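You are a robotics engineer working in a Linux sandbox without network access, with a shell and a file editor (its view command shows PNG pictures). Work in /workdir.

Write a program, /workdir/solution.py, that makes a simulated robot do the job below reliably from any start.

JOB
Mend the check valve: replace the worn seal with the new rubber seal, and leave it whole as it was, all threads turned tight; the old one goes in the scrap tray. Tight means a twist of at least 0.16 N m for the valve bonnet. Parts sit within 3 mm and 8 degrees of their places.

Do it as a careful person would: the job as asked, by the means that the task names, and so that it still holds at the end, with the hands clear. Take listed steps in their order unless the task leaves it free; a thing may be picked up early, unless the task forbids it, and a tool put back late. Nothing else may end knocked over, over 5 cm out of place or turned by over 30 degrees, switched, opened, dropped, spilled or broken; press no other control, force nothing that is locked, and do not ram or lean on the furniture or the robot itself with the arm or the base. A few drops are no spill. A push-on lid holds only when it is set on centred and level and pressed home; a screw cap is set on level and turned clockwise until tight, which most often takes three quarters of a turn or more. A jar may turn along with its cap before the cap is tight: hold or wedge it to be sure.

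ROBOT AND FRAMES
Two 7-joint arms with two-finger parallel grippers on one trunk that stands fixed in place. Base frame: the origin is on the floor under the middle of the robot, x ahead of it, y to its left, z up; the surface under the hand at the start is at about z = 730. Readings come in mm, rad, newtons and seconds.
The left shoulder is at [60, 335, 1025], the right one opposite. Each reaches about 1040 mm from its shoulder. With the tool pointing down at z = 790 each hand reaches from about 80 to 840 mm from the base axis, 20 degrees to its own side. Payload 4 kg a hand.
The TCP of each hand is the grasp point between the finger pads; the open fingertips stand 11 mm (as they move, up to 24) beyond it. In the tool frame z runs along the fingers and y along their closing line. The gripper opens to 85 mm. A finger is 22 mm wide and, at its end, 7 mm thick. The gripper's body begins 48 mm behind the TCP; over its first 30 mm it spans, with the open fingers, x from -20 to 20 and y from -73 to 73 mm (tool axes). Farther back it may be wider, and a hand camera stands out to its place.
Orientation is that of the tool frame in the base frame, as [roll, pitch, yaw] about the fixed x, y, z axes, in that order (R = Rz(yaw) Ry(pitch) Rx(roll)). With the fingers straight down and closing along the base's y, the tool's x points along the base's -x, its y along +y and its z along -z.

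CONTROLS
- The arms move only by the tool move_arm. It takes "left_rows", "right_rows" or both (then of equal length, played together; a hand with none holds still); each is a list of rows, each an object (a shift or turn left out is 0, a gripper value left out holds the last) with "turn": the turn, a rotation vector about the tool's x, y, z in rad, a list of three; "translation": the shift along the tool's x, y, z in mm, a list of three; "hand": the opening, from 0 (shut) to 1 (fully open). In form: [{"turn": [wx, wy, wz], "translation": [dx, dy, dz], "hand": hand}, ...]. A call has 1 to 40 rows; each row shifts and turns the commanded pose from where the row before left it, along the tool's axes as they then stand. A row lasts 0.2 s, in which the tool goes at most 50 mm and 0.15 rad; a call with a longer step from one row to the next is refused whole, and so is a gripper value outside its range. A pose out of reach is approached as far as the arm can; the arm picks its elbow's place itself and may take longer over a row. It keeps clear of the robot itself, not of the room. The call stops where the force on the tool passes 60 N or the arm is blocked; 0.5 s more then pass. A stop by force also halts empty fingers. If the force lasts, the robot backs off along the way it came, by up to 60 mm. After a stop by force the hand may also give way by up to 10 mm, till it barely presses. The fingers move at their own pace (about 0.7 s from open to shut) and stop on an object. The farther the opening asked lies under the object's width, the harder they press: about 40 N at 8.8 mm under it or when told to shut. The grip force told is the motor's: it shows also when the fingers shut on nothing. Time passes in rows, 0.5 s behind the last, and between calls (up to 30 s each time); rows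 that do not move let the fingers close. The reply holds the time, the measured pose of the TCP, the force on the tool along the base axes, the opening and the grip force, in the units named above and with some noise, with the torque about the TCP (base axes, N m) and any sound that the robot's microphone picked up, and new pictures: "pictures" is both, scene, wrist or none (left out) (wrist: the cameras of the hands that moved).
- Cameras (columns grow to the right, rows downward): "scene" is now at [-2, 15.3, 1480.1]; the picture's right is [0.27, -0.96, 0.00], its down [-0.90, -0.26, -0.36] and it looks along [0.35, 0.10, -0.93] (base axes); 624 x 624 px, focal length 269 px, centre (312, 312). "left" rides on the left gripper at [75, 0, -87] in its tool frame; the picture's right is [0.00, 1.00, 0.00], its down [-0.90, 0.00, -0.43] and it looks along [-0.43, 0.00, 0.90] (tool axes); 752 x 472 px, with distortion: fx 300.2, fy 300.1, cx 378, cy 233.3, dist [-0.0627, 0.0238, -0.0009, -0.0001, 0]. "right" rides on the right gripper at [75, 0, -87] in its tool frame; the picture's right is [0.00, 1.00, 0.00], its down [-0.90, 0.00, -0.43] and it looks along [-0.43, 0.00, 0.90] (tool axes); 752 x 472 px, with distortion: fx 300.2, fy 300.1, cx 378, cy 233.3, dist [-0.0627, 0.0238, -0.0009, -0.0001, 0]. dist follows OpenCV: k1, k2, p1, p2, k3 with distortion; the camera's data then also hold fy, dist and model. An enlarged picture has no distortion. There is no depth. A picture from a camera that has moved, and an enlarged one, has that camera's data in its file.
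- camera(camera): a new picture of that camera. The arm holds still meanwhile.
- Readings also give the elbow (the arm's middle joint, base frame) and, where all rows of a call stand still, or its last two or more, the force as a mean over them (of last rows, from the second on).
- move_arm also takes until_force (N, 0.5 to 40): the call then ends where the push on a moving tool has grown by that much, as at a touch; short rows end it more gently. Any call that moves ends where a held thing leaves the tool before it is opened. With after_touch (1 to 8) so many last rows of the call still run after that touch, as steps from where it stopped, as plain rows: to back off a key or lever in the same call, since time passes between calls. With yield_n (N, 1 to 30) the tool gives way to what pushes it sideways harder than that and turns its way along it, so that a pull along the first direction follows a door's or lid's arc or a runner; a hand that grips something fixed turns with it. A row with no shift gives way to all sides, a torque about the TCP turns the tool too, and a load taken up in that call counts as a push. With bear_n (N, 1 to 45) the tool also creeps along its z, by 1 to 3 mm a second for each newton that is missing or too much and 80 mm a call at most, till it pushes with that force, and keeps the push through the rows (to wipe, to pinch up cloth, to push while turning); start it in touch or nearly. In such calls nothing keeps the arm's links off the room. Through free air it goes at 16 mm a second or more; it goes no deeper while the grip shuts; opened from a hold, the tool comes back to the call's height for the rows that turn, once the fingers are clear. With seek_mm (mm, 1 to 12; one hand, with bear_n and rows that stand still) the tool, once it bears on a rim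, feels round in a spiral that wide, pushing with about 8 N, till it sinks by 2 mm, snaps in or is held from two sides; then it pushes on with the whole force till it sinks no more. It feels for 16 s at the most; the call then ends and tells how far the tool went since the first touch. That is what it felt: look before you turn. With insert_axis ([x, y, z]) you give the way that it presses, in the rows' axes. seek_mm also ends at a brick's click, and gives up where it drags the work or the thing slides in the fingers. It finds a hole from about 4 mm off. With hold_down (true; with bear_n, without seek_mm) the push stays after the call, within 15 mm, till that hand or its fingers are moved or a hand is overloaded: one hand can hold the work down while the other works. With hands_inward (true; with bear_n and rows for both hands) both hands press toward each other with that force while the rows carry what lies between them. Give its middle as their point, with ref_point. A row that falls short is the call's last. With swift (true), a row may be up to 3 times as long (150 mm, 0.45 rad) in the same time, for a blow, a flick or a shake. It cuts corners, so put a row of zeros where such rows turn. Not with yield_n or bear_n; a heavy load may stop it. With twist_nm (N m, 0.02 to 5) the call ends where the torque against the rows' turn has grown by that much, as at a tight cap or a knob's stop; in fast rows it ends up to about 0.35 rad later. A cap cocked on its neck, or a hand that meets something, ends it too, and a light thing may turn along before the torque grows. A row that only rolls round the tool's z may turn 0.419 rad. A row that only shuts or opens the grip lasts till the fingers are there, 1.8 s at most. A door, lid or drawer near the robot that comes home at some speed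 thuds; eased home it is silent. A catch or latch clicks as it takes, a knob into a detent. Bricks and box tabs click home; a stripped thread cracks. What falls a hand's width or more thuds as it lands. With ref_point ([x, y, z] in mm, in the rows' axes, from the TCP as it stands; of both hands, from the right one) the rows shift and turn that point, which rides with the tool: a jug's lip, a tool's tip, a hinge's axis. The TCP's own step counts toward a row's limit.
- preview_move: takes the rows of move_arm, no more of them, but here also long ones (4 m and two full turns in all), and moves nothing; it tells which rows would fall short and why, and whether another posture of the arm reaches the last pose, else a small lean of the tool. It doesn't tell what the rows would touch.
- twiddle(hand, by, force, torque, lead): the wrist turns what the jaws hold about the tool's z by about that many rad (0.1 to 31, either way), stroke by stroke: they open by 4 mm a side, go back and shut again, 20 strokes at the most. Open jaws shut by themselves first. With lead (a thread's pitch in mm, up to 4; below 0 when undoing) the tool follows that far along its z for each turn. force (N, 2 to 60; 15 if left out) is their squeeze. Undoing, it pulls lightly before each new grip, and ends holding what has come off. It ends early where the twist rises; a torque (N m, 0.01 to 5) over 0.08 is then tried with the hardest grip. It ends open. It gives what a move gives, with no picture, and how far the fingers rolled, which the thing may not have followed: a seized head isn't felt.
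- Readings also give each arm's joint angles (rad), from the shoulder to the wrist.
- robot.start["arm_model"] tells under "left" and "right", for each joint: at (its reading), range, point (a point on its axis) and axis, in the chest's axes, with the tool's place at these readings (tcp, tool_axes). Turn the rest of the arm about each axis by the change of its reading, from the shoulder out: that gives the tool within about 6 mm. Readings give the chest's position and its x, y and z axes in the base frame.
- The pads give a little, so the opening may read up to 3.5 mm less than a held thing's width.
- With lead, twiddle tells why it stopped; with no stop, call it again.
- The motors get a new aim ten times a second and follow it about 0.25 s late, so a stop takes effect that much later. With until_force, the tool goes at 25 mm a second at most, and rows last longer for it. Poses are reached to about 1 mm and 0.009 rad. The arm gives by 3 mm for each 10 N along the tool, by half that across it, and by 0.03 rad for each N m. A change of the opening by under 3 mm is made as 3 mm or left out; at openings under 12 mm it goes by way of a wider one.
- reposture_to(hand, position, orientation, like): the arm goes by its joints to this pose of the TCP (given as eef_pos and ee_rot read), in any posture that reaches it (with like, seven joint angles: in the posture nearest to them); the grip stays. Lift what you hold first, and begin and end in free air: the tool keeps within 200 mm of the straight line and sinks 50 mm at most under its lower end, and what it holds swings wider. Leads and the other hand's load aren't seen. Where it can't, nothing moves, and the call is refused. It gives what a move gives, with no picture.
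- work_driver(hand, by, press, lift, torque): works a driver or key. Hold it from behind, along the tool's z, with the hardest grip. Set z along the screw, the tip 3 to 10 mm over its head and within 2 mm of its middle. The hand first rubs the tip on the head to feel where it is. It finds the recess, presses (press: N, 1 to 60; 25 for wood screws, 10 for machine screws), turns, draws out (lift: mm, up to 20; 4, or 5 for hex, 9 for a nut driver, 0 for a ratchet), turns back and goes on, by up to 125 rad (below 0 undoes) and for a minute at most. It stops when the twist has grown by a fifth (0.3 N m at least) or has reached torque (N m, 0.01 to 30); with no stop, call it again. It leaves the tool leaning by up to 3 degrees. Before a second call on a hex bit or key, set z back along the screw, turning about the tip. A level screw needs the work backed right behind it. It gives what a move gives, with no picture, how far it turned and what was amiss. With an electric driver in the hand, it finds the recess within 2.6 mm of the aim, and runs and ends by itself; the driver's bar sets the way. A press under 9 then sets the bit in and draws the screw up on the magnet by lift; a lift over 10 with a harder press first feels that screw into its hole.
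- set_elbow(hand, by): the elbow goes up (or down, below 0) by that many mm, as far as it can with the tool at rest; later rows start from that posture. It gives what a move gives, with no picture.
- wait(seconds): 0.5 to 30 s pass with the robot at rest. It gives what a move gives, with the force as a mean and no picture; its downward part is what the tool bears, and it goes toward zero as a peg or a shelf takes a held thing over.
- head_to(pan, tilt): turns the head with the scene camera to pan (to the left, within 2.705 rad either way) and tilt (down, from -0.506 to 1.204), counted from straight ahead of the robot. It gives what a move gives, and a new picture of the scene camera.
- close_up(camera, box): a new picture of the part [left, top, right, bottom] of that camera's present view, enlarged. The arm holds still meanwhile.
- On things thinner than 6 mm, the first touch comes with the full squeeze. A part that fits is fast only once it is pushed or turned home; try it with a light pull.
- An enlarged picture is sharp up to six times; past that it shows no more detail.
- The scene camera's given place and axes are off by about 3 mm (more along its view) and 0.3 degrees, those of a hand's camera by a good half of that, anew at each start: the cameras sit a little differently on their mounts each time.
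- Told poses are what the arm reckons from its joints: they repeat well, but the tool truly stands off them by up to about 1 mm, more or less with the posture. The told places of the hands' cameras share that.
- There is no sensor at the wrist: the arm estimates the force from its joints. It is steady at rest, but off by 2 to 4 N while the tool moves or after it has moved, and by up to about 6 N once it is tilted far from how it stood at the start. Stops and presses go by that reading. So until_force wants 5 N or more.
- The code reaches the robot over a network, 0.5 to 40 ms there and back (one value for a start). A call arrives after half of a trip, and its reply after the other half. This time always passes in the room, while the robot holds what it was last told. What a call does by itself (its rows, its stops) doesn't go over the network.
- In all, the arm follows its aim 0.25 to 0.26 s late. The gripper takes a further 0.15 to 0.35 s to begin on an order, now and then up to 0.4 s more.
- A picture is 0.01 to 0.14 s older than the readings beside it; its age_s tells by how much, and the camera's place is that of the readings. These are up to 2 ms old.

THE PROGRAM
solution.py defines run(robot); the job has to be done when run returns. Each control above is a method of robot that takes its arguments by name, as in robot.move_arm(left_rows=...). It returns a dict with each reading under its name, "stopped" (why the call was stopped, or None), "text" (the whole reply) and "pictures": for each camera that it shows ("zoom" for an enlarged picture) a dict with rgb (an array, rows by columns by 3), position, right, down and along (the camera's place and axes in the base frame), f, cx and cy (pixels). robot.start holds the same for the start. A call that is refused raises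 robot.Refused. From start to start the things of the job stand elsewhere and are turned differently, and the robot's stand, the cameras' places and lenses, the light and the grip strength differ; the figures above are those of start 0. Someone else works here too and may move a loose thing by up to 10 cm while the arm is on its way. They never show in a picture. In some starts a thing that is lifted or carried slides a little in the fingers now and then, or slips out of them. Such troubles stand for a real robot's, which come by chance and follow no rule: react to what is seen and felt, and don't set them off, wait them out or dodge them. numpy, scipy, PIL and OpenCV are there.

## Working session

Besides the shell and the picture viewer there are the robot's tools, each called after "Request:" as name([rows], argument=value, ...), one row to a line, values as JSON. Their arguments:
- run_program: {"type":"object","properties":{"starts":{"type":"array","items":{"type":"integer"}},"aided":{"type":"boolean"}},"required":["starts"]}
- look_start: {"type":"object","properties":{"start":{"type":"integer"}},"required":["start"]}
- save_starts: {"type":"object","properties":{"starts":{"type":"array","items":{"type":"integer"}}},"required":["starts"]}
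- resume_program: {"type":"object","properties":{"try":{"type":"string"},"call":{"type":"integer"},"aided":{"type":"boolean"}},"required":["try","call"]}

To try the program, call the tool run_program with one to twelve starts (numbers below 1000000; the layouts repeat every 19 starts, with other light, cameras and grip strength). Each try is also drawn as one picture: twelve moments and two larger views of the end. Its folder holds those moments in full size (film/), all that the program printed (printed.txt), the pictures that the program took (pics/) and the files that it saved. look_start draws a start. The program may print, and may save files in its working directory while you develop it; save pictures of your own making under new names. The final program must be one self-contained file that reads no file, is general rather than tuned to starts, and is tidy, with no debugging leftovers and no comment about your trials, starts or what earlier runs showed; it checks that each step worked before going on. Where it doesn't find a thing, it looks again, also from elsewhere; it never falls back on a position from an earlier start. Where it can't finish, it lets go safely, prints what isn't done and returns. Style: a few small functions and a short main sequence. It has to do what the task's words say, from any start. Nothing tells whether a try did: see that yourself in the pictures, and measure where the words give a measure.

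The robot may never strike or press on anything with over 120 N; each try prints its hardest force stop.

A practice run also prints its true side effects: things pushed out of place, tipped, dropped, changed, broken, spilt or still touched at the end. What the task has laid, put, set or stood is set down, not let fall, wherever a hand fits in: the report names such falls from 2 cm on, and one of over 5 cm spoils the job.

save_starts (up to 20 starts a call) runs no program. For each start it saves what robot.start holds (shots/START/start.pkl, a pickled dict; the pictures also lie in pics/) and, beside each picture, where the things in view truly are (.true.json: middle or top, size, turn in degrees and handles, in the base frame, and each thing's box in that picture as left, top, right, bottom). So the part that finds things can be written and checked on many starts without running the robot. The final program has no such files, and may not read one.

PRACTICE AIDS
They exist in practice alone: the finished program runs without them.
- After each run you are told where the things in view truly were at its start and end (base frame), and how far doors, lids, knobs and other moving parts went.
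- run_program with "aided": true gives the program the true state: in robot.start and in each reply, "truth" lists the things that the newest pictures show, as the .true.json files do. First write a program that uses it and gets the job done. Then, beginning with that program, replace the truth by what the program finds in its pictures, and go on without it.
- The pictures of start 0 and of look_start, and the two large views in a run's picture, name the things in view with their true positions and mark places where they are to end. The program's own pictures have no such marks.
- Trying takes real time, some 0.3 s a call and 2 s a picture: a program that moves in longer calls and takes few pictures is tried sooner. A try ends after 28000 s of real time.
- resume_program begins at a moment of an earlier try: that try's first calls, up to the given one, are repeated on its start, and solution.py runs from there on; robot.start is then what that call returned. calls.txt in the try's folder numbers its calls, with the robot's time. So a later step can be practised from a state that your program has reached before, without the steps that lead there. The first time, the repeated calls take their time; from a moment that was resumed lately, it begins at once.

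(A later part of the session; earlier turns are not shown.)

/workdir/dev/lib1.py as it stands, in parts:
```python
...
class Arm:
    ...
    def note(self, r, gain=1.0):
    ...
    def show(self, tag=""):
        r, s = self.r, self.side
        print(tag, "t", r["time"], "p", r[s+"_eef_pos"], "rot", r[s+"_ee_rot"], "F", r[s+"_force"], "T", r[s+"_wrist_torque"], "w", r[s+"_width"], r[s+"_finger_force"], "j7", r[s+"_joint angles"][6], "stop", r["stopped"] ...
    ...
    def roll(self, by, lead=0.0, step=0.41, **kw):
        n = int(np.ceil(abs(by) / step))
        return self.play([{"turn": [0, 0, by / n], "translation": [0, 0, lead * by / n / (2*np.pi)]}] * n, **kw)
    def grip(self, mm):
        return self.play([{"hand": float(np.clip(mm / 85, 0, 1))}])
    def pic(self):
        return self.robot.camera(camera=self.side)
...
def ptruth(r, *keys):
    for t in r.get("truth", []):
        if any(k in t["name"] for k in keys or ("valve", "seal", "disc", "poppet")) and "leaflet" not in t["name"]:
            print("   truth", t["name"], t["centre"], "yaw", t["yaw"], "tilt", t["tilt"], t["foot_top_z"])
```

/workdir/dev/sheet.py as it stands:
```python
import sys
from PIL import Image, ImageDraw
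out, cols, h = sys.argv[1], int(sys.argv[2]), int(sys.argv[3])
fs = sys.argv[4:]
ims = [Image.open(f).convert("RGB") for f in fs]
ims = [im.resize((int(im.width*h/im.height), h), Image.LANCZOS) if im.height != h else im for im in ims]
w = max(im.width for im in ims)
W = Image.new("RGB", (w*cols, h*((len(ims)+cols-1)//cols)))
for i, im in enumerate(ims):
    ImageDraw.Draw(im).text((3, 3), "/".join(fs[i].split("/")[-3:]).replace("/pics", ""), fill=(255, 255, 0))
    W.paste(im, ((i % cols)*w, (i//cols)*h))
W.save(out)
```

```bash
cd /workdir; grep -v "^left_\|^chest\|^head" runs/015_start7/printed.txt | cut -c1-330
```

```text
start t 131.8 p [409.8, -99.5, 838.4] rot [-3.142, 0.003, -1.087] F [-3.3, -3.1, 7.1] T [-0.1, -0.08, 0.02] w 58.5 22.8 j7 -1.854 stop None []
   truth valve bonnet [410.0, -100.0, 828.0] yaw -157.0 tilt 0 [788.0, 869.0]
time: 131.8
right_eef_pos: [409.8, -99.5, 838.4]
right_ee_rot: [-3.142, 0.003, -1.087]
right_force: [-3.3, -3.1, 7.1]
right_wrist_torque: [-0.1, -0.08, 0.02]
right_width: 58.5
right_finger_force: 22.8
right_joint angles: [0.393, 0.555, -0.26, 1.89, 0.201, 0.719, -1.854]
right_elbow: [266.1, -251.1, 1383.0]
right joints allow a turn about the tool's z of: [2.443, -5.76]
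back t 137.7 p [409.7, -98.0, 835.7] rot [3.135, 0.002, -2.967] F [-0.1, 0.3, -1.0] T [-0.21, 0.04, 0.0] w 69.9 0.0 j7 1.681 stop None []
centre t 138.5 p [410.2, -99.1, 831.6] rot [3.135, 0.002, -2.971] F [0.2, -0.9, -0.4] T [0.03, 0.09, 0.06] w 69.9 0.2 j7 1.676 stop None []
   truth valve bonnet [410.0, -100.0, 828.0] yaw -157.0 tilt 0 [788.0, 869.0]
grip t 140.5 p [410.0, -100.1, 831.4] rot [3.138, 0.0, -2.971] F [0.5, -3.6, 0.0] T [0.19, 0.33, 0.04] w 58.1 22.7 j7 1.677 stop None []
   truth valve bonnet [410.0, -100.0, 828.0] yaw -157.0 tilt 0 [788.0, 869.0]
stroke t 144.8 p [410.3, -100.8, 829.3] rot [-3.136, -0.004, -1.1] F [0.4, -4.5, -1.3] T [0.05, 0.24, 0.12] w 57.7 22.3 j7 -0.819 stop None []
   truth valve bonnet [410.0, -100.0, 827.0] yaw -51.0 tilt 0 [786.0, 867.0]
time: 144.8
right_eef_pos: [410.3, -100.8, 829.3]
right_ee_rot: [-3.136, -0.004, -1.1]
right_force: [0.4, -4.5, -1.3]
right_wrist_torque: [0.05, 0.24, 0.12]
right_width: 57.7
right_finger_force: 22.3
right_joint angles: [1.302, 0.822, 1.157, 1.941, -0.906, 1.016, -0.819]
right_elbow: [151.9, -31.1, 1307.0]
right joints allow a turn about the tool's z of: [2.443, -5.76]
back t 150.7 p [410.8, -99.5, 830.5] rot [3.136, 0.0, -2.967] F [-1.2, -0.9, -1.0] T [-0.02, -0.05, -0.06] w 70.3 0.1 j7 1.833 stop None []
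centre t 151.4 p [410.4, -99.2, 833.8] rot [3.138, 0.0, -2.972] F [-1.1, -0.3, -1.4] T [-0.03, -0.02, -0.14] w 70.3 0.0 j7 1.831 stop None []
   truth valve bonnet [410.0, -100.0, 827.0] yaw -52.0 tilt 0 [786.0, 867.0]
grip t 153.1 p [409.9, -100.0, 834.0] rot [-3.14, 0.0, -2.974] F [-1.1, -3.3, -2.0] T [0.14, 0.1, -0.11] w 58.5 22.9 j7 1.829 stop None []
   truth valve bonnet [410.0, -100.0, 827.0] yaw -52.0 tilt 0 [786.0, 867.0]
stroke t 154.2 p [408.4, -99.1, 832.8] rot [-3.138, -0.004, 2.784] F [-2.1, -2.2, 1.3] T [-0.04, -0.08, -0.23] w 57.7 21.4 j7 1.541 stop stopped in row 3 (right hand): the torque grew by the amount asked; the commanded pose is now the measured one []
   truth valve bonnet [410.0, -100.0, 827.0] yaw -77.0 tilt 0 [786.0, 867.0]
time: 154.2
right_eef_pos: [408.4, -99.1, 832.8]
right_ee_rot: [-3.138, -0.004, 2.784]
right_force: [-2.1, -2.2, 1.3]
right_wrist_torque: [-0.04, -0.08, -0.23]
right_width: 57.7
right_finger_force: 21.4
right_joint angles: [0.026, 0.73, -0.852, 1.881, 0.71, 0.874, 1.541]
right_elbow: [337.0, -330.0, 1341.9]
right joints allow a turn about the tool's z of: [6.283, -1.92]
stopped in row 3 (right hand): the torque grew by the amount asked; the commanded pose is now the measured one
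wait t 155.7 p [408.4, -99.1, 832.8] rot [-3.138, -0.007, 2.784] F [-2.5, -0.7, 0.7] T [-0.15, -0.02, -0.28] w 57.7 21.1 j7 1.545 stop None []
   truth valve bonnet [410.0, -100.0, 827.0] yaw -77.0 tilt 0 [786.0, 867.0]
open t 156.9 p [409.9, -99.1, 833.0] rot [-3.138, -0.005, 2.789] F [-0.3, -0.7, 0.3] T [-0.08, -0.07, -0.05] w 70.3 0.0 j7 1.552 stop None []
   truth valve bonnet [410.0, -100.0, 827.0] yaw -77.0 tilt 0 [786.0, 867.0]
back t 158.1 p [409.5, -99.5, 833.5] rot [3.133, -0.005, -2.499] F [-0.8, -0.4, -0.2] T [0.03, -0.07, 0.02] w 70.3 0.1 j7 2.157 stop None []
   truth valve bonnet [410.0, -100.0, 827.0] yaw -77.0 tilt 0 [786.0, 867.0]
grip t 160.0 p [409.6, -100.3, 833.5] rot [3.138, -0.005, -2.494] F [1.5, -2.4, 1.9] T [0.04, -0.09, 0.18] w 58.5 22.8 j7 2.157 stop None []
   truth valve bonnet [410.0, -100.0, 827.0] yaw -77.0 tilt 0 [786.0, 867.0]
creep t 160.7 p [409.5, -100.3, 833.5] rot [3.138, -0.003, -2.501] F [1.3, -2.7, 2.1] T [0.15, -0.04, 0.16] w 58.5 23.1 j7 2.15 stop None []
   truth valve bonnet [410.0, -100.0, 827.0] yaw -77.0 tilt 0 [786.0, 867.0]
creep t 161.5 p [409.5, -100.3, 833.5] rot [3.14, -0.001, -2.515] F [2.9, -3.0, 1.2] T [0.3, 0.14, 0.16] w 58.5 23.1 j7 2.136 stop None []
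   truth valve bonnet [410.0, -100.0, 827.0] yaw -78.0 tilt 0 [786.0, 867.0]
creep t 162.2 p [409.5, -100.3, 833.5] rot [3.14, 0.0, -2.529] F [2.8, -2.9, 2.3] T [0.28, 0.13, 0.14] w 58.5 22.9 j7 2.122 stop None []
   truth valve bonnet [410.0, -100.0, 827.0] yaw -79.0 tilt 0 [786.0, 867.0]
creep t 162.9 p [409.5, -100.3, 833.5] rot [3.14, -0.002, -2.548] F [3.9, -1.8, 2.9] T [0.03, 0.23, 0.27] w 58.5 23.0 j7 2.107 stop None []
   truth valve bonnet [410.0, -100.0, 827.0] yaw -80.0 tilt 0 [786.0, 867.0]
creep t 163.7 p [409.5, -100.3, 833.4] rot [3.14, -0.002, -2.56] F [3.7, -1.0, 2.8] T [-0.13, 0.16, 0.32] w 58.5 22.9 j7 2.094 stop None []
   truth valve bonnet [410.0, -100.0, 827.0] yaw -80.0 tilt 0 [786.0, 867.0]
creep t 164.4 p [409.5, -100.3, 833.4] rot [3.14, 0.0, -2.573] F [3.9, -1.0, 2.9] T [-0.02, 0.21, 0.23] w 58.5 23.0 j7 2.082 stop None []
   truth valve bonnet [410.0, -100.0, 827.0] yaw -81.0 tilt 0 [786.0, 867.0]
creep t 165.1 p [409.5, -100.3, 833.4] rot [3.14, -0.002, -2.59] F [3.1, -1.6, 2.9] T [-0.07, 0.04, 0.38] w 58.5 22.5 j7 2.066 stop None []
   truth valve bonnet [410.0, -100.0, 827.0] yaw -82.0 tilt 0 [786.0, 867.0]
creep t 166.0 p [409.5, -100.3, 833.4] rot [3.14, -0.003, -2.606] F [1.9, -3.3, 3.3] T [0.25, -0.12, 0.29] w 58.5 22.9 j7 2.054 stop None []
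   truth valve bonnet [410.0, -100.0, 827.0] yaw -83.0 tilt 0 [786.0, 867.0]
creep t 166.7 p [409.5, -100.3, 833.3] rot [3.14, -0.002, -2.622] F [2.8, -3.0, 2.6] T [0.14, -0.03, 0.32] w 58.5 22.8 j7 2.037 stop None []
   truth valve bonnet [410.0, -100.0, 827.0] yaw -84.0 tilt 0 [786.0, 867.0]
creep t 167.4 p [409.4, -100.3, 833.3] rot [3.14, -0.002, -2.634] F [2.1, -1.7, 3.8] T [0.14, -0.09, 0.23] w 58.5 23.1 j7 2.026 stop None []
   truth valve bonnet [410.0, -100.0, 827.0] yaw -84.0 tilt 0 [786.0, 867.0]
open t 169.0 p [409.4, -100.3, 833.3] rot [3.14, -0.002, -2.634] F [-1.0, 0.0, 0.5] T [-0.07, -0.14, 0.08] w 70.3 0.0 j7 2.026 stop None []
   truth valve bonnet [410.0, -100.0, 827.0] yaw -84.0 tilt 0 [786.0, 867.0]
twiddle t 182.3 p [409.2, -100.1, 833.3] rot [3.14, -0.009, -2.951] F [-0.3, -0.3, -0.4] T [-0.07, 0.06, -0.04] w 73.3 0.0 j7 1.747 stop the twist at the wrist rose to the torque asked for ['fingers rolled: 0.209', 'strokes: 2']
   truth valve bonnet [410.0, -100.0, 827.0] yaw -90.0 tilt 0 [786.0, 867.0]
time: 182.3
right_eef_pos: [409.2, -100.1, 833.3]
right_ee_rot: [3.14, -0.009, -2.951]
right_force: [-0.3, -0.3, -0.4]
right_mean force: [-0.6, -0.36, -0.39]
right_wrist_torque: [-0.07, 0.06, -0.04]
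right_width: 73.3
right_finger_force: 0.0
right_joint angles: [-0.168, 1.073, -1.382, 1.871, 1.122, 1.267, 1.747]
right_elbow: [420.0, -402.1, 1231.0]
fingers rolled: 0.209
strokes: 2
stopped: the twist at the wrist rose to the torque asked for
```

```bash
cd /workdir/dev; tail -3 ../runs/015_start7/calls.txt; cat > e13.py <<'EOF'
def run(robot):
    A = Arm(robot, "right")
    def log(tag):
        A.show(tag); ptruth(A.r, "bonnet")
    A.pic()
    for tq in (0.4, 0.55, 0.8):
        A.note(robot.twiddle(hand="right", by=0.6, force=20, torque=tq)); log("twiddle %.2f" % tq)
    A.grip(0); log("grip")
    for k in range(14):
        A.roll(-0.03); log("undo")
EOF
cat lib1.py e13.py > ../solution.py
```

```text
82 167.4 s move_arm
83 169.0 s move_arm
84 182.3 s twiddle
```

Request:
resume_program(try="runs/015_start7", call=84, aided=true)

```text
start 7: the program ran to its end; ended at 227 s after 19 calls; force stops 0; side effects: cv bonnet is still touched; picture: runs/016_start7/film.png
truly, at the start (base frame, mm): rubber seal middle [389.0, -348.0, 734.0], turned -2.0 degrees; valve spring middle [410.0, -100.0, 830.0], turned -90.0 degrees; valve bonnet middle [410.0, -100.0, 827.0], turned -90.0 degrees; scrap top [400.0, 100.0, 734.0], turned -90.0 degrees; check valve leaflet middle [635.0, -47.0, 863.0], turned -87.0 degrees; scrap tray middle [400.0, 100.0, 744.0], turned -90.0 degrees; press lid middle [544.0, -416.0, 759.0], turned 4.0 degrees; hinge pin middle [510.0, -565.0, 737.0], turned 103.0 degrees; hinge pin middle [510.0, -620.0, 737.0], turned 103.0 degrees
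truly, at the end (base frame, mm): rubber seal middle [389.0, -348.0, 734.0], turned -2.0 degrees; valve bonnet middle [410.0, -100.0, 827.0], turned -69.0 degrees; scrap top [400.0, 100.0, 734.0], turned -90.0 degrees; scrap tray middle [400.0, 100.0, 744.0], turned -90.0 degrees; check valve leaflet middle [635.0, -47.0, 863.0], turned -87.0 degrees; press lid middle [544.0, -416.0, 759.0], turned 4.0 degrees
 57.7 22.1 j7 0.99 stop None []
   truth valve bonnet [410.0, -100.0, 827.0] yaw -89.0 tilt 0 [786.0, 867.0]
undo t 219.5 p [410.4, -99.9, 834.0] rot [-3.138, -0.002, 2.22] F [-0.5, 1.2, -0.8] T [-0.23, 0.0, -0.14] w 57.7 22.2 j7 1.018 stop None []
   truth valve bonnet [410.0, -100.0, 827.0] yaw -87.0 tilt 0 [786.0, 867.0]
undo t 220.3 p [410.4, -99.9, 834.0] rot [-3.138, -0.002, 2.25] F [0.1, 0.8, -0.9] T [-0.29, 0.07, -0.3] w 57.7 21.9 j7 1.042 stop None []
   truth valve bonnet [410.0, -100.0, 827.0] yaw -85.0 tilt 0 [786.0, 867.0]
undo t 221.0 p [410.4, -99.8, 834.0] rot [-3.138, -0.002, 2.283] F [0.5, -1.0, 0.1] T [-0.05, 0.32, -0.35] w 57.7 21.6 j7 1.068 stop None []
   truth valve bonnet [410.0, -100.0, 827.0] yaw -83.0 tilt 0 [786.0, 867.0]
undo t 221.7 p [410.4, -99.8, 834.1] rot [-3.138, -0.002, 2.313] F [0.7, 0.5, -1.2] T [-0.2, 0.14, -0.28] w 57.7 22.0 j7 1.093 stop None []
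   truth valve bonnet [410.0, -100.0, 827.0] yaw -81.0 tilt 0 [786.0, 867.0]
undo t 222.5 p [410.4, -99.8, 834.1] rot [-3.138, -0.002, 2.34] F [0.2, -0.9, -0.7] T [0.18, 0.28, -0.31] w 57.7 22.3 j7 1.115 stop None []
   truth valve bonnet [410.0, -100.0, 827.0] yaw -80.0 tilt 0 [786.0, 867.0]
undo t 223.2 p [410.4, -99.8, 834.1] rot [-3.138, -0.002, 2.37] F [-0.1, 0.0, -0.4] T [0.1, 0.18, -0.09] w 57.7 21.6 j7 1.14 stop None []
   truth valve bonnet [410.0, -100.0, 827.0] yaw -78.0 tilt 0 [786.0, 867.0]
undo t 223.9 p [410.4, -99.8, 834.1] rot [-3.138, -0.002, 2.403] F [0.2, -0.4, -0.1] T [-0.05, 0.24, -0.32] w 57.7 21.7 j7 1.166 stop None []
   truth valve bonnet [410.0, -100.0, 827.0] yaw -76.0 tilt 0 [786.0, 867.0]
undo t 224.7 p [410.4, -99.8, 834.1] rot [-3.138, -0.002, 2.433] F [0.0, -1.2, 0.6] T [0.25, 0.19, -0.17] w 57.7 22.1 j7 1.19 stop None []
   truth valve bonnet [410.0, -100.0, 827.0] yaw -74.0 tilt 0 [786.0, 867.0]
undo t 225.4 p [410.4, -99.8, 834.1] rot [-3.138, -0.002, 2.464] F [-1.2, -1.3, 0.7] T [0.22, -0.01, -0.19] w 57.7 21.4 j7 1.215 stop None []
   truth valve bonnet [410.0, -100.0, 827.0] yaw -73.0 tilt 0 [786.0, 867.0]
undo t 226.1 p [410.3, -99.8, 834.1] rot [-3.138, -0.002, 2.491] F [0.2, -1.1, 0.2] T [0.16, 0.08, -0.22] w 57.7 22.2 j7 1.237 stop None []
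   truth valve bonnet [410.0, -100.0, 827.0] yaw -71.0 tilt 0 [786.0, 867.0]
undo t 227.0 p [410.4, -99.9, 834.1] rot [-3.138, -0.005, 2.525] F [-0.5, -0.7, -0.7] T [0.29, -0.19, -0.15] w 57.7 22.2 j7 1.269 stop None []
   truth valve bonnet [410.0, -100.0, 827.0] yaw -69.0 tilt 0 [786.0, 867.0]
```

```bash
cd /workdir; cut -c1-330 runs/016_start7/printed.txt
```

```text
twiddle 0.40 t 194.0 p [409.0, -100.1, 832.8] rot [3.14, -0.007, -2.951] F [-0.8, -1.0, -0.6] T [0.03, -0.07, -0.06] w 72.5 0.0 j7 1.751 stop the twist at the wrist rose to the torque asked for ['fingers rolled: 0.017', 'strokes: 2']
   truth valve bonnet [410.0, -100.0, 827.0] yaw -90.0 tilt 0 [786.0, 867.0]
twiddle 0.55 t 208.4 p [409.5, -99.4, 832.9] rot [-3.14, -0.002, 2.707] F [0.3, -0.7, -0.2] T [0.04, 0.03, 0.04] w 72.5 0.2 j7 1.346 stop None ['fingers rolled: 0.593', 'strokes: 2']
   truth valve bonnet [410.0, -100.0, 827.0] yaw -90.0 tilt 0 [786.0, 867.0]
twiddle 0.80 t 214.8 p [410.7, -99.6, 833.8] rot [-3.138, 0.0, 2.105] F [0.4, 0.5, 0.4] T [-0.27, 0.23, 0.04] w 73.6 0.1 j7 0.922 stop None ['fingers rolled: 0.593', 'strokes: 1']
   truth valve bonnet [410.0, -100.0, 827.0] yaw -90.0 tilt 0 [786.0, 867.0]
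grip t 216.6 p [410.4, -99.8, 833.8] rot [-3.137, 0.0, 2.105] F [0.6, -0.7, 1.2] T [-0.05, 0.28, 0.08] w 58.1 22.8 j7 0.922 stop None []
   truth valve bonnet [410.0, -100.0, 827.0] yaw -90.0 tilt 0 [786.0, 867.0]
undo t 217.3 p [410.5, -100.0, 833.9] rot [-3.136, 0.002, 2.131] F [0.4, -0.1, 0.1] T [-0.14, 0.19, -0.05] w 57.7 22.5 j7 0.944 stop None []
   truth valve bonnet [410.0, -100.0, 827.0] yaw -90.0 tilt 0 [786.0, 867.0]
undo t 218.1 p [410.4, -99.8, 834.0] rot [-3.138, 0.002, 2.16] F [-0.1, 1.6, -0.1] T [-0.26, 0.05, -0.06] w 57.7 21.8 j7 0.965 stop None []
   truth valve bonnet [410.0, -100.0, 827.0] yaw -90.0 tilt 0 [786.0, 867.0]
undo t 218.8 p [410.4, -99.9, 834.0] rot [-3.138, -0.002, 2.185] F [0.8, 0.5, 0.0] T [-0.22, 0.22, -0.32] w 57.7 22.1 j7 0.99 stop None []
   truth valve bonnet [410.0, -100.0, 827.0] yaw -89.0 tilt 0 [786.0, 867.0]
undo t 219.5 p [410.4, -99.9, 834.0] rot [-3.138, -0.002, 2.22] F [-0.5, 1.2, -0.8] T [-0.23, 0.0, -0.14] w 57.7 22.2 j7 1.018 stop None []
   truth valve bonnet [410.0, -100.0, 827.0] yaw -87.0 tilt 0 [786.0, 867.0]
undo t 220.3 p [410.4, -99.9, 834.0] rot [-3.138, -0.002, 2.25] F [0.1, 0.8, -0.9] T [-0.29, 0.07, -0.3] w 57.7 21.9 j7 1.042 stop None []
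   truth valve bonnet [410.0, -100.0, 827.0] yaw -85.0 tilt 0 [786.0, 867.0]
undo t 221.0 p [410.4, -99.8, 834.0] rot [-3.138, -0.002, 2.283] F [0.5, -1.0, 0.1] T [-0.05, 0.32, -0.35] w 57.7 21.6 j7 1.068 stop None []
   truth valve bonnet [410.0, -100.0, 827.0] yaw -83.0 tilt 0 [786.0, 867.0]
undo t 221.7 p [410.4, -99.8, 834.1] rot [-3.138, -0.002, 2.313] F [0.7, 0.5, -1.2] T [-0.2, 0.14, -0.28] w 57.7 22.0 j7 1.093 stop None []
   truth valve bonnet [410.0, -100.0, 827.0] yaw -81.0 tilt 0 [786.0, 867.0]
undo t 222.5 p [410.4, -99.8, 834.1] rot [-3.138, -0.002, 2.34] F [0.2, -0.9, -0.7] T [0.18, 0.28, -0.31] w 57.7 22.3 j7 1.115 stop None []
   truth valve bonnet [410.0, -100.0, 827.0] yaw -80.0 tilt 0 [786.0, 867.0]
undo t 223.2 p [410.4, -99.8, 834.1] rot [-3.138, -0.002, 2.37] F [-0.1, 0.0, -0.4] T [0.1, 0.18, -0.09] w 57.7 21.6 j7 1.14 stop None []
   truth valve bonnet [410.0, -100.0, 827.0] yaw -78.0 tilt 0 [786.0, 867.0]
undo t 223.9 p [410.4, -99.8, 834.1] rot [-3.138, -0.002, 2.403] F [0.2, -0.4, -0.1] T [-0.05, 0.24, -0.32] w 57.7 21.7 j7 1.166 stop None []
   truth valve bonnet [410.0, -100.0, 827.0] yaw -76.0 tilt 0 [786.0, 867.0]
undo t 224.7 p [410.4, -99.8, 834.1] rot [-3.138, -0.002, 2.433] F [0.0, -1.2, 0.6] T [0.25, 0.19, -0.17] w 57.7 22.1 j7 1.19 stop None []
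   truth valve bonnet [410.0, -100.0, 827.0] yaw -74.0 tilt 0 [786.0, 867.0]
undo t 225.4 p [410.4, -99.8, 834.1] rot [-3.138, -0.002, 2.464] F [-1.2, -1.3, 0.7] T [0.22, -0.01, -0.19] w 57.7 21.4 j7 1.215 stop None []
   truth valve bonnet [410.0, -100.0, 827.0] yaw -73.0 tilt 0 [786.0, 867.0]
undo t 226.1 p [410.3, -99.8, 834.1] rot [-3.138, -0.002, 2.491] F [0.2, -1.1, 0.2] T [0.16, 0.08, -0.22] w 57.7 22.2 j7 1.237 stop None []
   truth valve bonnet [410.0, -100.0, 827.0] yaw -71.0 tilt 0 [786.0, 867.0]
undo t 227.0 p [410.4, -99.9, 834.1] rot [-3.138, -0.005, 2.525] F [-0.5, -0.7, -0.7] T [0.29, -0.19, -0.15] w 57.7 22.2 j7 1.269 stop None []
   truth valve bonnet [410.0, -100.0, 827.0] yaw -69.0 tilt 0 [786.0, 867.0]
```

```bash
cd /workdir; grep -h "truth" runs/00[4-9]*/printed.txt | sed 's/\[.*//' | sort | uniq -c; cat dev/e4.py dev/e5.py | head -120; python3 dev/sheet.py /tmp/a.png 4 330 runs/007_start1/pics/0{51,55,63,85,94,97}_zoom.png runs/009_start1/pics/1{00,09,14,18,32,43}_zoom.png runs/007_start1/pics/0{54,84,92}_right.png runs/009_start1/pics/104_right.png
```

```text
     39    truth rubber seal 
      8    truth valve bonnet 
      8    truth valve disc 
      8    truth valve spring 
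      4    truth worn seal 
     12    truth {'name': 'rubber seal', 'centre': 
     12    truth {'name': 'valve bonnet', 'centre': 
      9    truth {'name': 'valve disc', 'centre': 
     11    truth {'name': 'valve spring', 'centre': 
      9    truth {'name': 'worn seal', 'centre': 
      2 dict_keys(
def run(robot):
    L, A = Arm(robot, "left"), Arm(robot, "right")
    A.note(robot.wait(seconds=0.5))
    V = np.array([460., -50., 0])
    A.go(A.p + [0, 0, 45], step=8); A.show("lifted")
    ptruth(A.pic())
    A.zoom(A.p + [0, 0, -20], 60)
    P = V + [-90, 80, 0]
    A.go(P + [0, 0, 879], down(), step=20); A.show("carried")
    A.go(P + [0, 0, 764], down(), step=20); A.show("low")
    A.go(P + [0, 0, 750], down(), step=1.5, until_force=5); A.show("touch")
    A.grip(55); A.show("open")
    A.go(P + [0, 0, 810], down(), step=20); A.show("up")
    ptruth(A.pic())
    A.zoom(P + [0, 0, 745], 45)
    A.go(P + [0, 0, 880], down()); A.show("up")
    A.go(V + [0, 0, 880], down()); A.show("over")
    for i in range(2):
        A.note(robot.wait(seconds=0.5)); A.show("  wait")
    for i in range(4):
        A.go(V + [0, 0, 880], down()); A.show("  corr")
    A.zoom(V + [0, 0, 815], 45)
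    A.go(V + [0, 0, 822], down(), step=15, hand=55/85); A.show("at seal")
    A.zoom(V + [0, 0, 805], 80)
    for w in (43, 40, 36):
        A.grip(w); A.show("grip %d" % w)
        A.zoom(V + [0, 0, 805], 60)
    A.go(A.p + [0, 0, 5], step=2); A.show("lift 5")
    A.go(A.p + [0, 0, 50], step=10); A.show("lift 50")
    ptruth(A.pic())
    A.zoom(V + [0, 0, 815], 45)
    T = V + [-10, 200, 0]
    A.go(T + [0, 0, 877], down()); A.show("carried")
    A.go(T + [0, 0, 768], down(), step=25); A.show("low")
    A.go(T + [0, 0, 750], down(), step=1.5, until_force=5); A.show("touch")
    A.grip(55); A.show("open")
    A.go(T + [0, 0, 880], down()); A.show("up")
    ptruth(A.pic())
    A.go(V + [0, 0, 880], down()); A.show("over")
    A.zoom(V + [0, 0, 810], 45)
    A.go(V + [-40, 0, 850], down(0, 0.7), hand=1); A.show("side")
    A.zoom(V + [0, 0, 812], 65)
def run(robot):
    L, A = Arm(robot, "left"), Arm(robot, "right")
    A.note(robot.wait(seconds=0.5))
    V = np.array([460., -50., 0]); S = np.array([345., -73, 0])
    A.go(V + [-60, 0, 880], down()); A.show("up")
    A.go(S + [0, 0, 810], down(), hand=55/85); A.show("hover")
    ptruth(A.zoom(S + [0, 0, 735], 50), "rubber")
    for w in (30, 36, 39):
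        A.go(S + [0, 0, 754], down(), step=20); A.show("at seal")
        ptruth(A.grip(w), "rubber"); A.show("grip %d" % w)
        ptruth(A.zoom(A.p + [0, 0, -18], 60), "rubber")
        ptruth(A.go(S + [0, 0, 780], down(), step=10), "rubber"); A.show("lift")
        ptruth(A.zoom(A.p + [0, 0, -18], 60), "rubber")
        if w != 39:
            A.go(S + [0, 0, 756], down(), step=10); A.show("down")
            A.grip(55); A.show("open")
    A.go(S + [0, 0, 875], down(), step=30); A.show("lift")
    A.go(V + [0, 0, 875], down(), step=30); A.show("over")
    ptruth(A.zoom(A.p + [0, 0, -30], 70), "rubber")
    A.go(V + [0, 0, 832], down(), step=15); A.show("low")
    A.go(V + [0, 0, 818], down(), step=1.5, until_force=5); A.show("touch")
    ptruth(A.zoom(A.p + [0, 0, -18], 60), "rubber")
    A.grip(55); A.show("open")
    A.go(V + [0, 0, 875], down(), step=20); A.show("up")
    ptruth(A.zoom(V + [0, 0, 810], 45), "rubber")
    P = np.array([370., 30, 0])
    A.go(P + [0, 0, 875], down()); A.go(P + [0, 0, 757], down(), step=25); A.show("at disc")
    A.grip(28); A.show("grip")
    A.go(P + [0, 0, 875], down(), step=25)
    A.go(V + [0, 0, 875], down(), step=25); A.show("over")
    ptruth(A.zoom(A.p + [0, 0, -25], 70))
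    A.go(V + [0, 0, 868], down(), step=10); A.show("low")
    A.go(V + [0, 0, 828], down(), step=3, until_force=5); A.show("touch")
    A.grip(55); A.show("open")
    A.go(V + [0, 0, 890], down(), step=20); A.show("up")
    ptruth(A.zoom(V + [0, 0, 820], 45))
    B = np.array([370., -200, 0])
    A.go(B + [0, 0, 890], down(), hand=1); A.go(B + [0, 0, 778], down(), step=25); A.show("at bonnet")
    A.grip(0); A.show("grip")
    A.go(B + [0, 0, 908], down(), step=30)
    A.go(V + [0, 0, 908], down(0.8), step=30); A.show("over")
    ptruth(A.zoom(A.p + [0, 0, -10], 130))
    A.go(V + [0, 0, 856], down(0.8), step=10, until_force=8); A.show("low")
    A.go(V + [0, 0, 830], down(0.8), step=2, until_force=6); A.show("touch")
    ptruth(A.pic())
```

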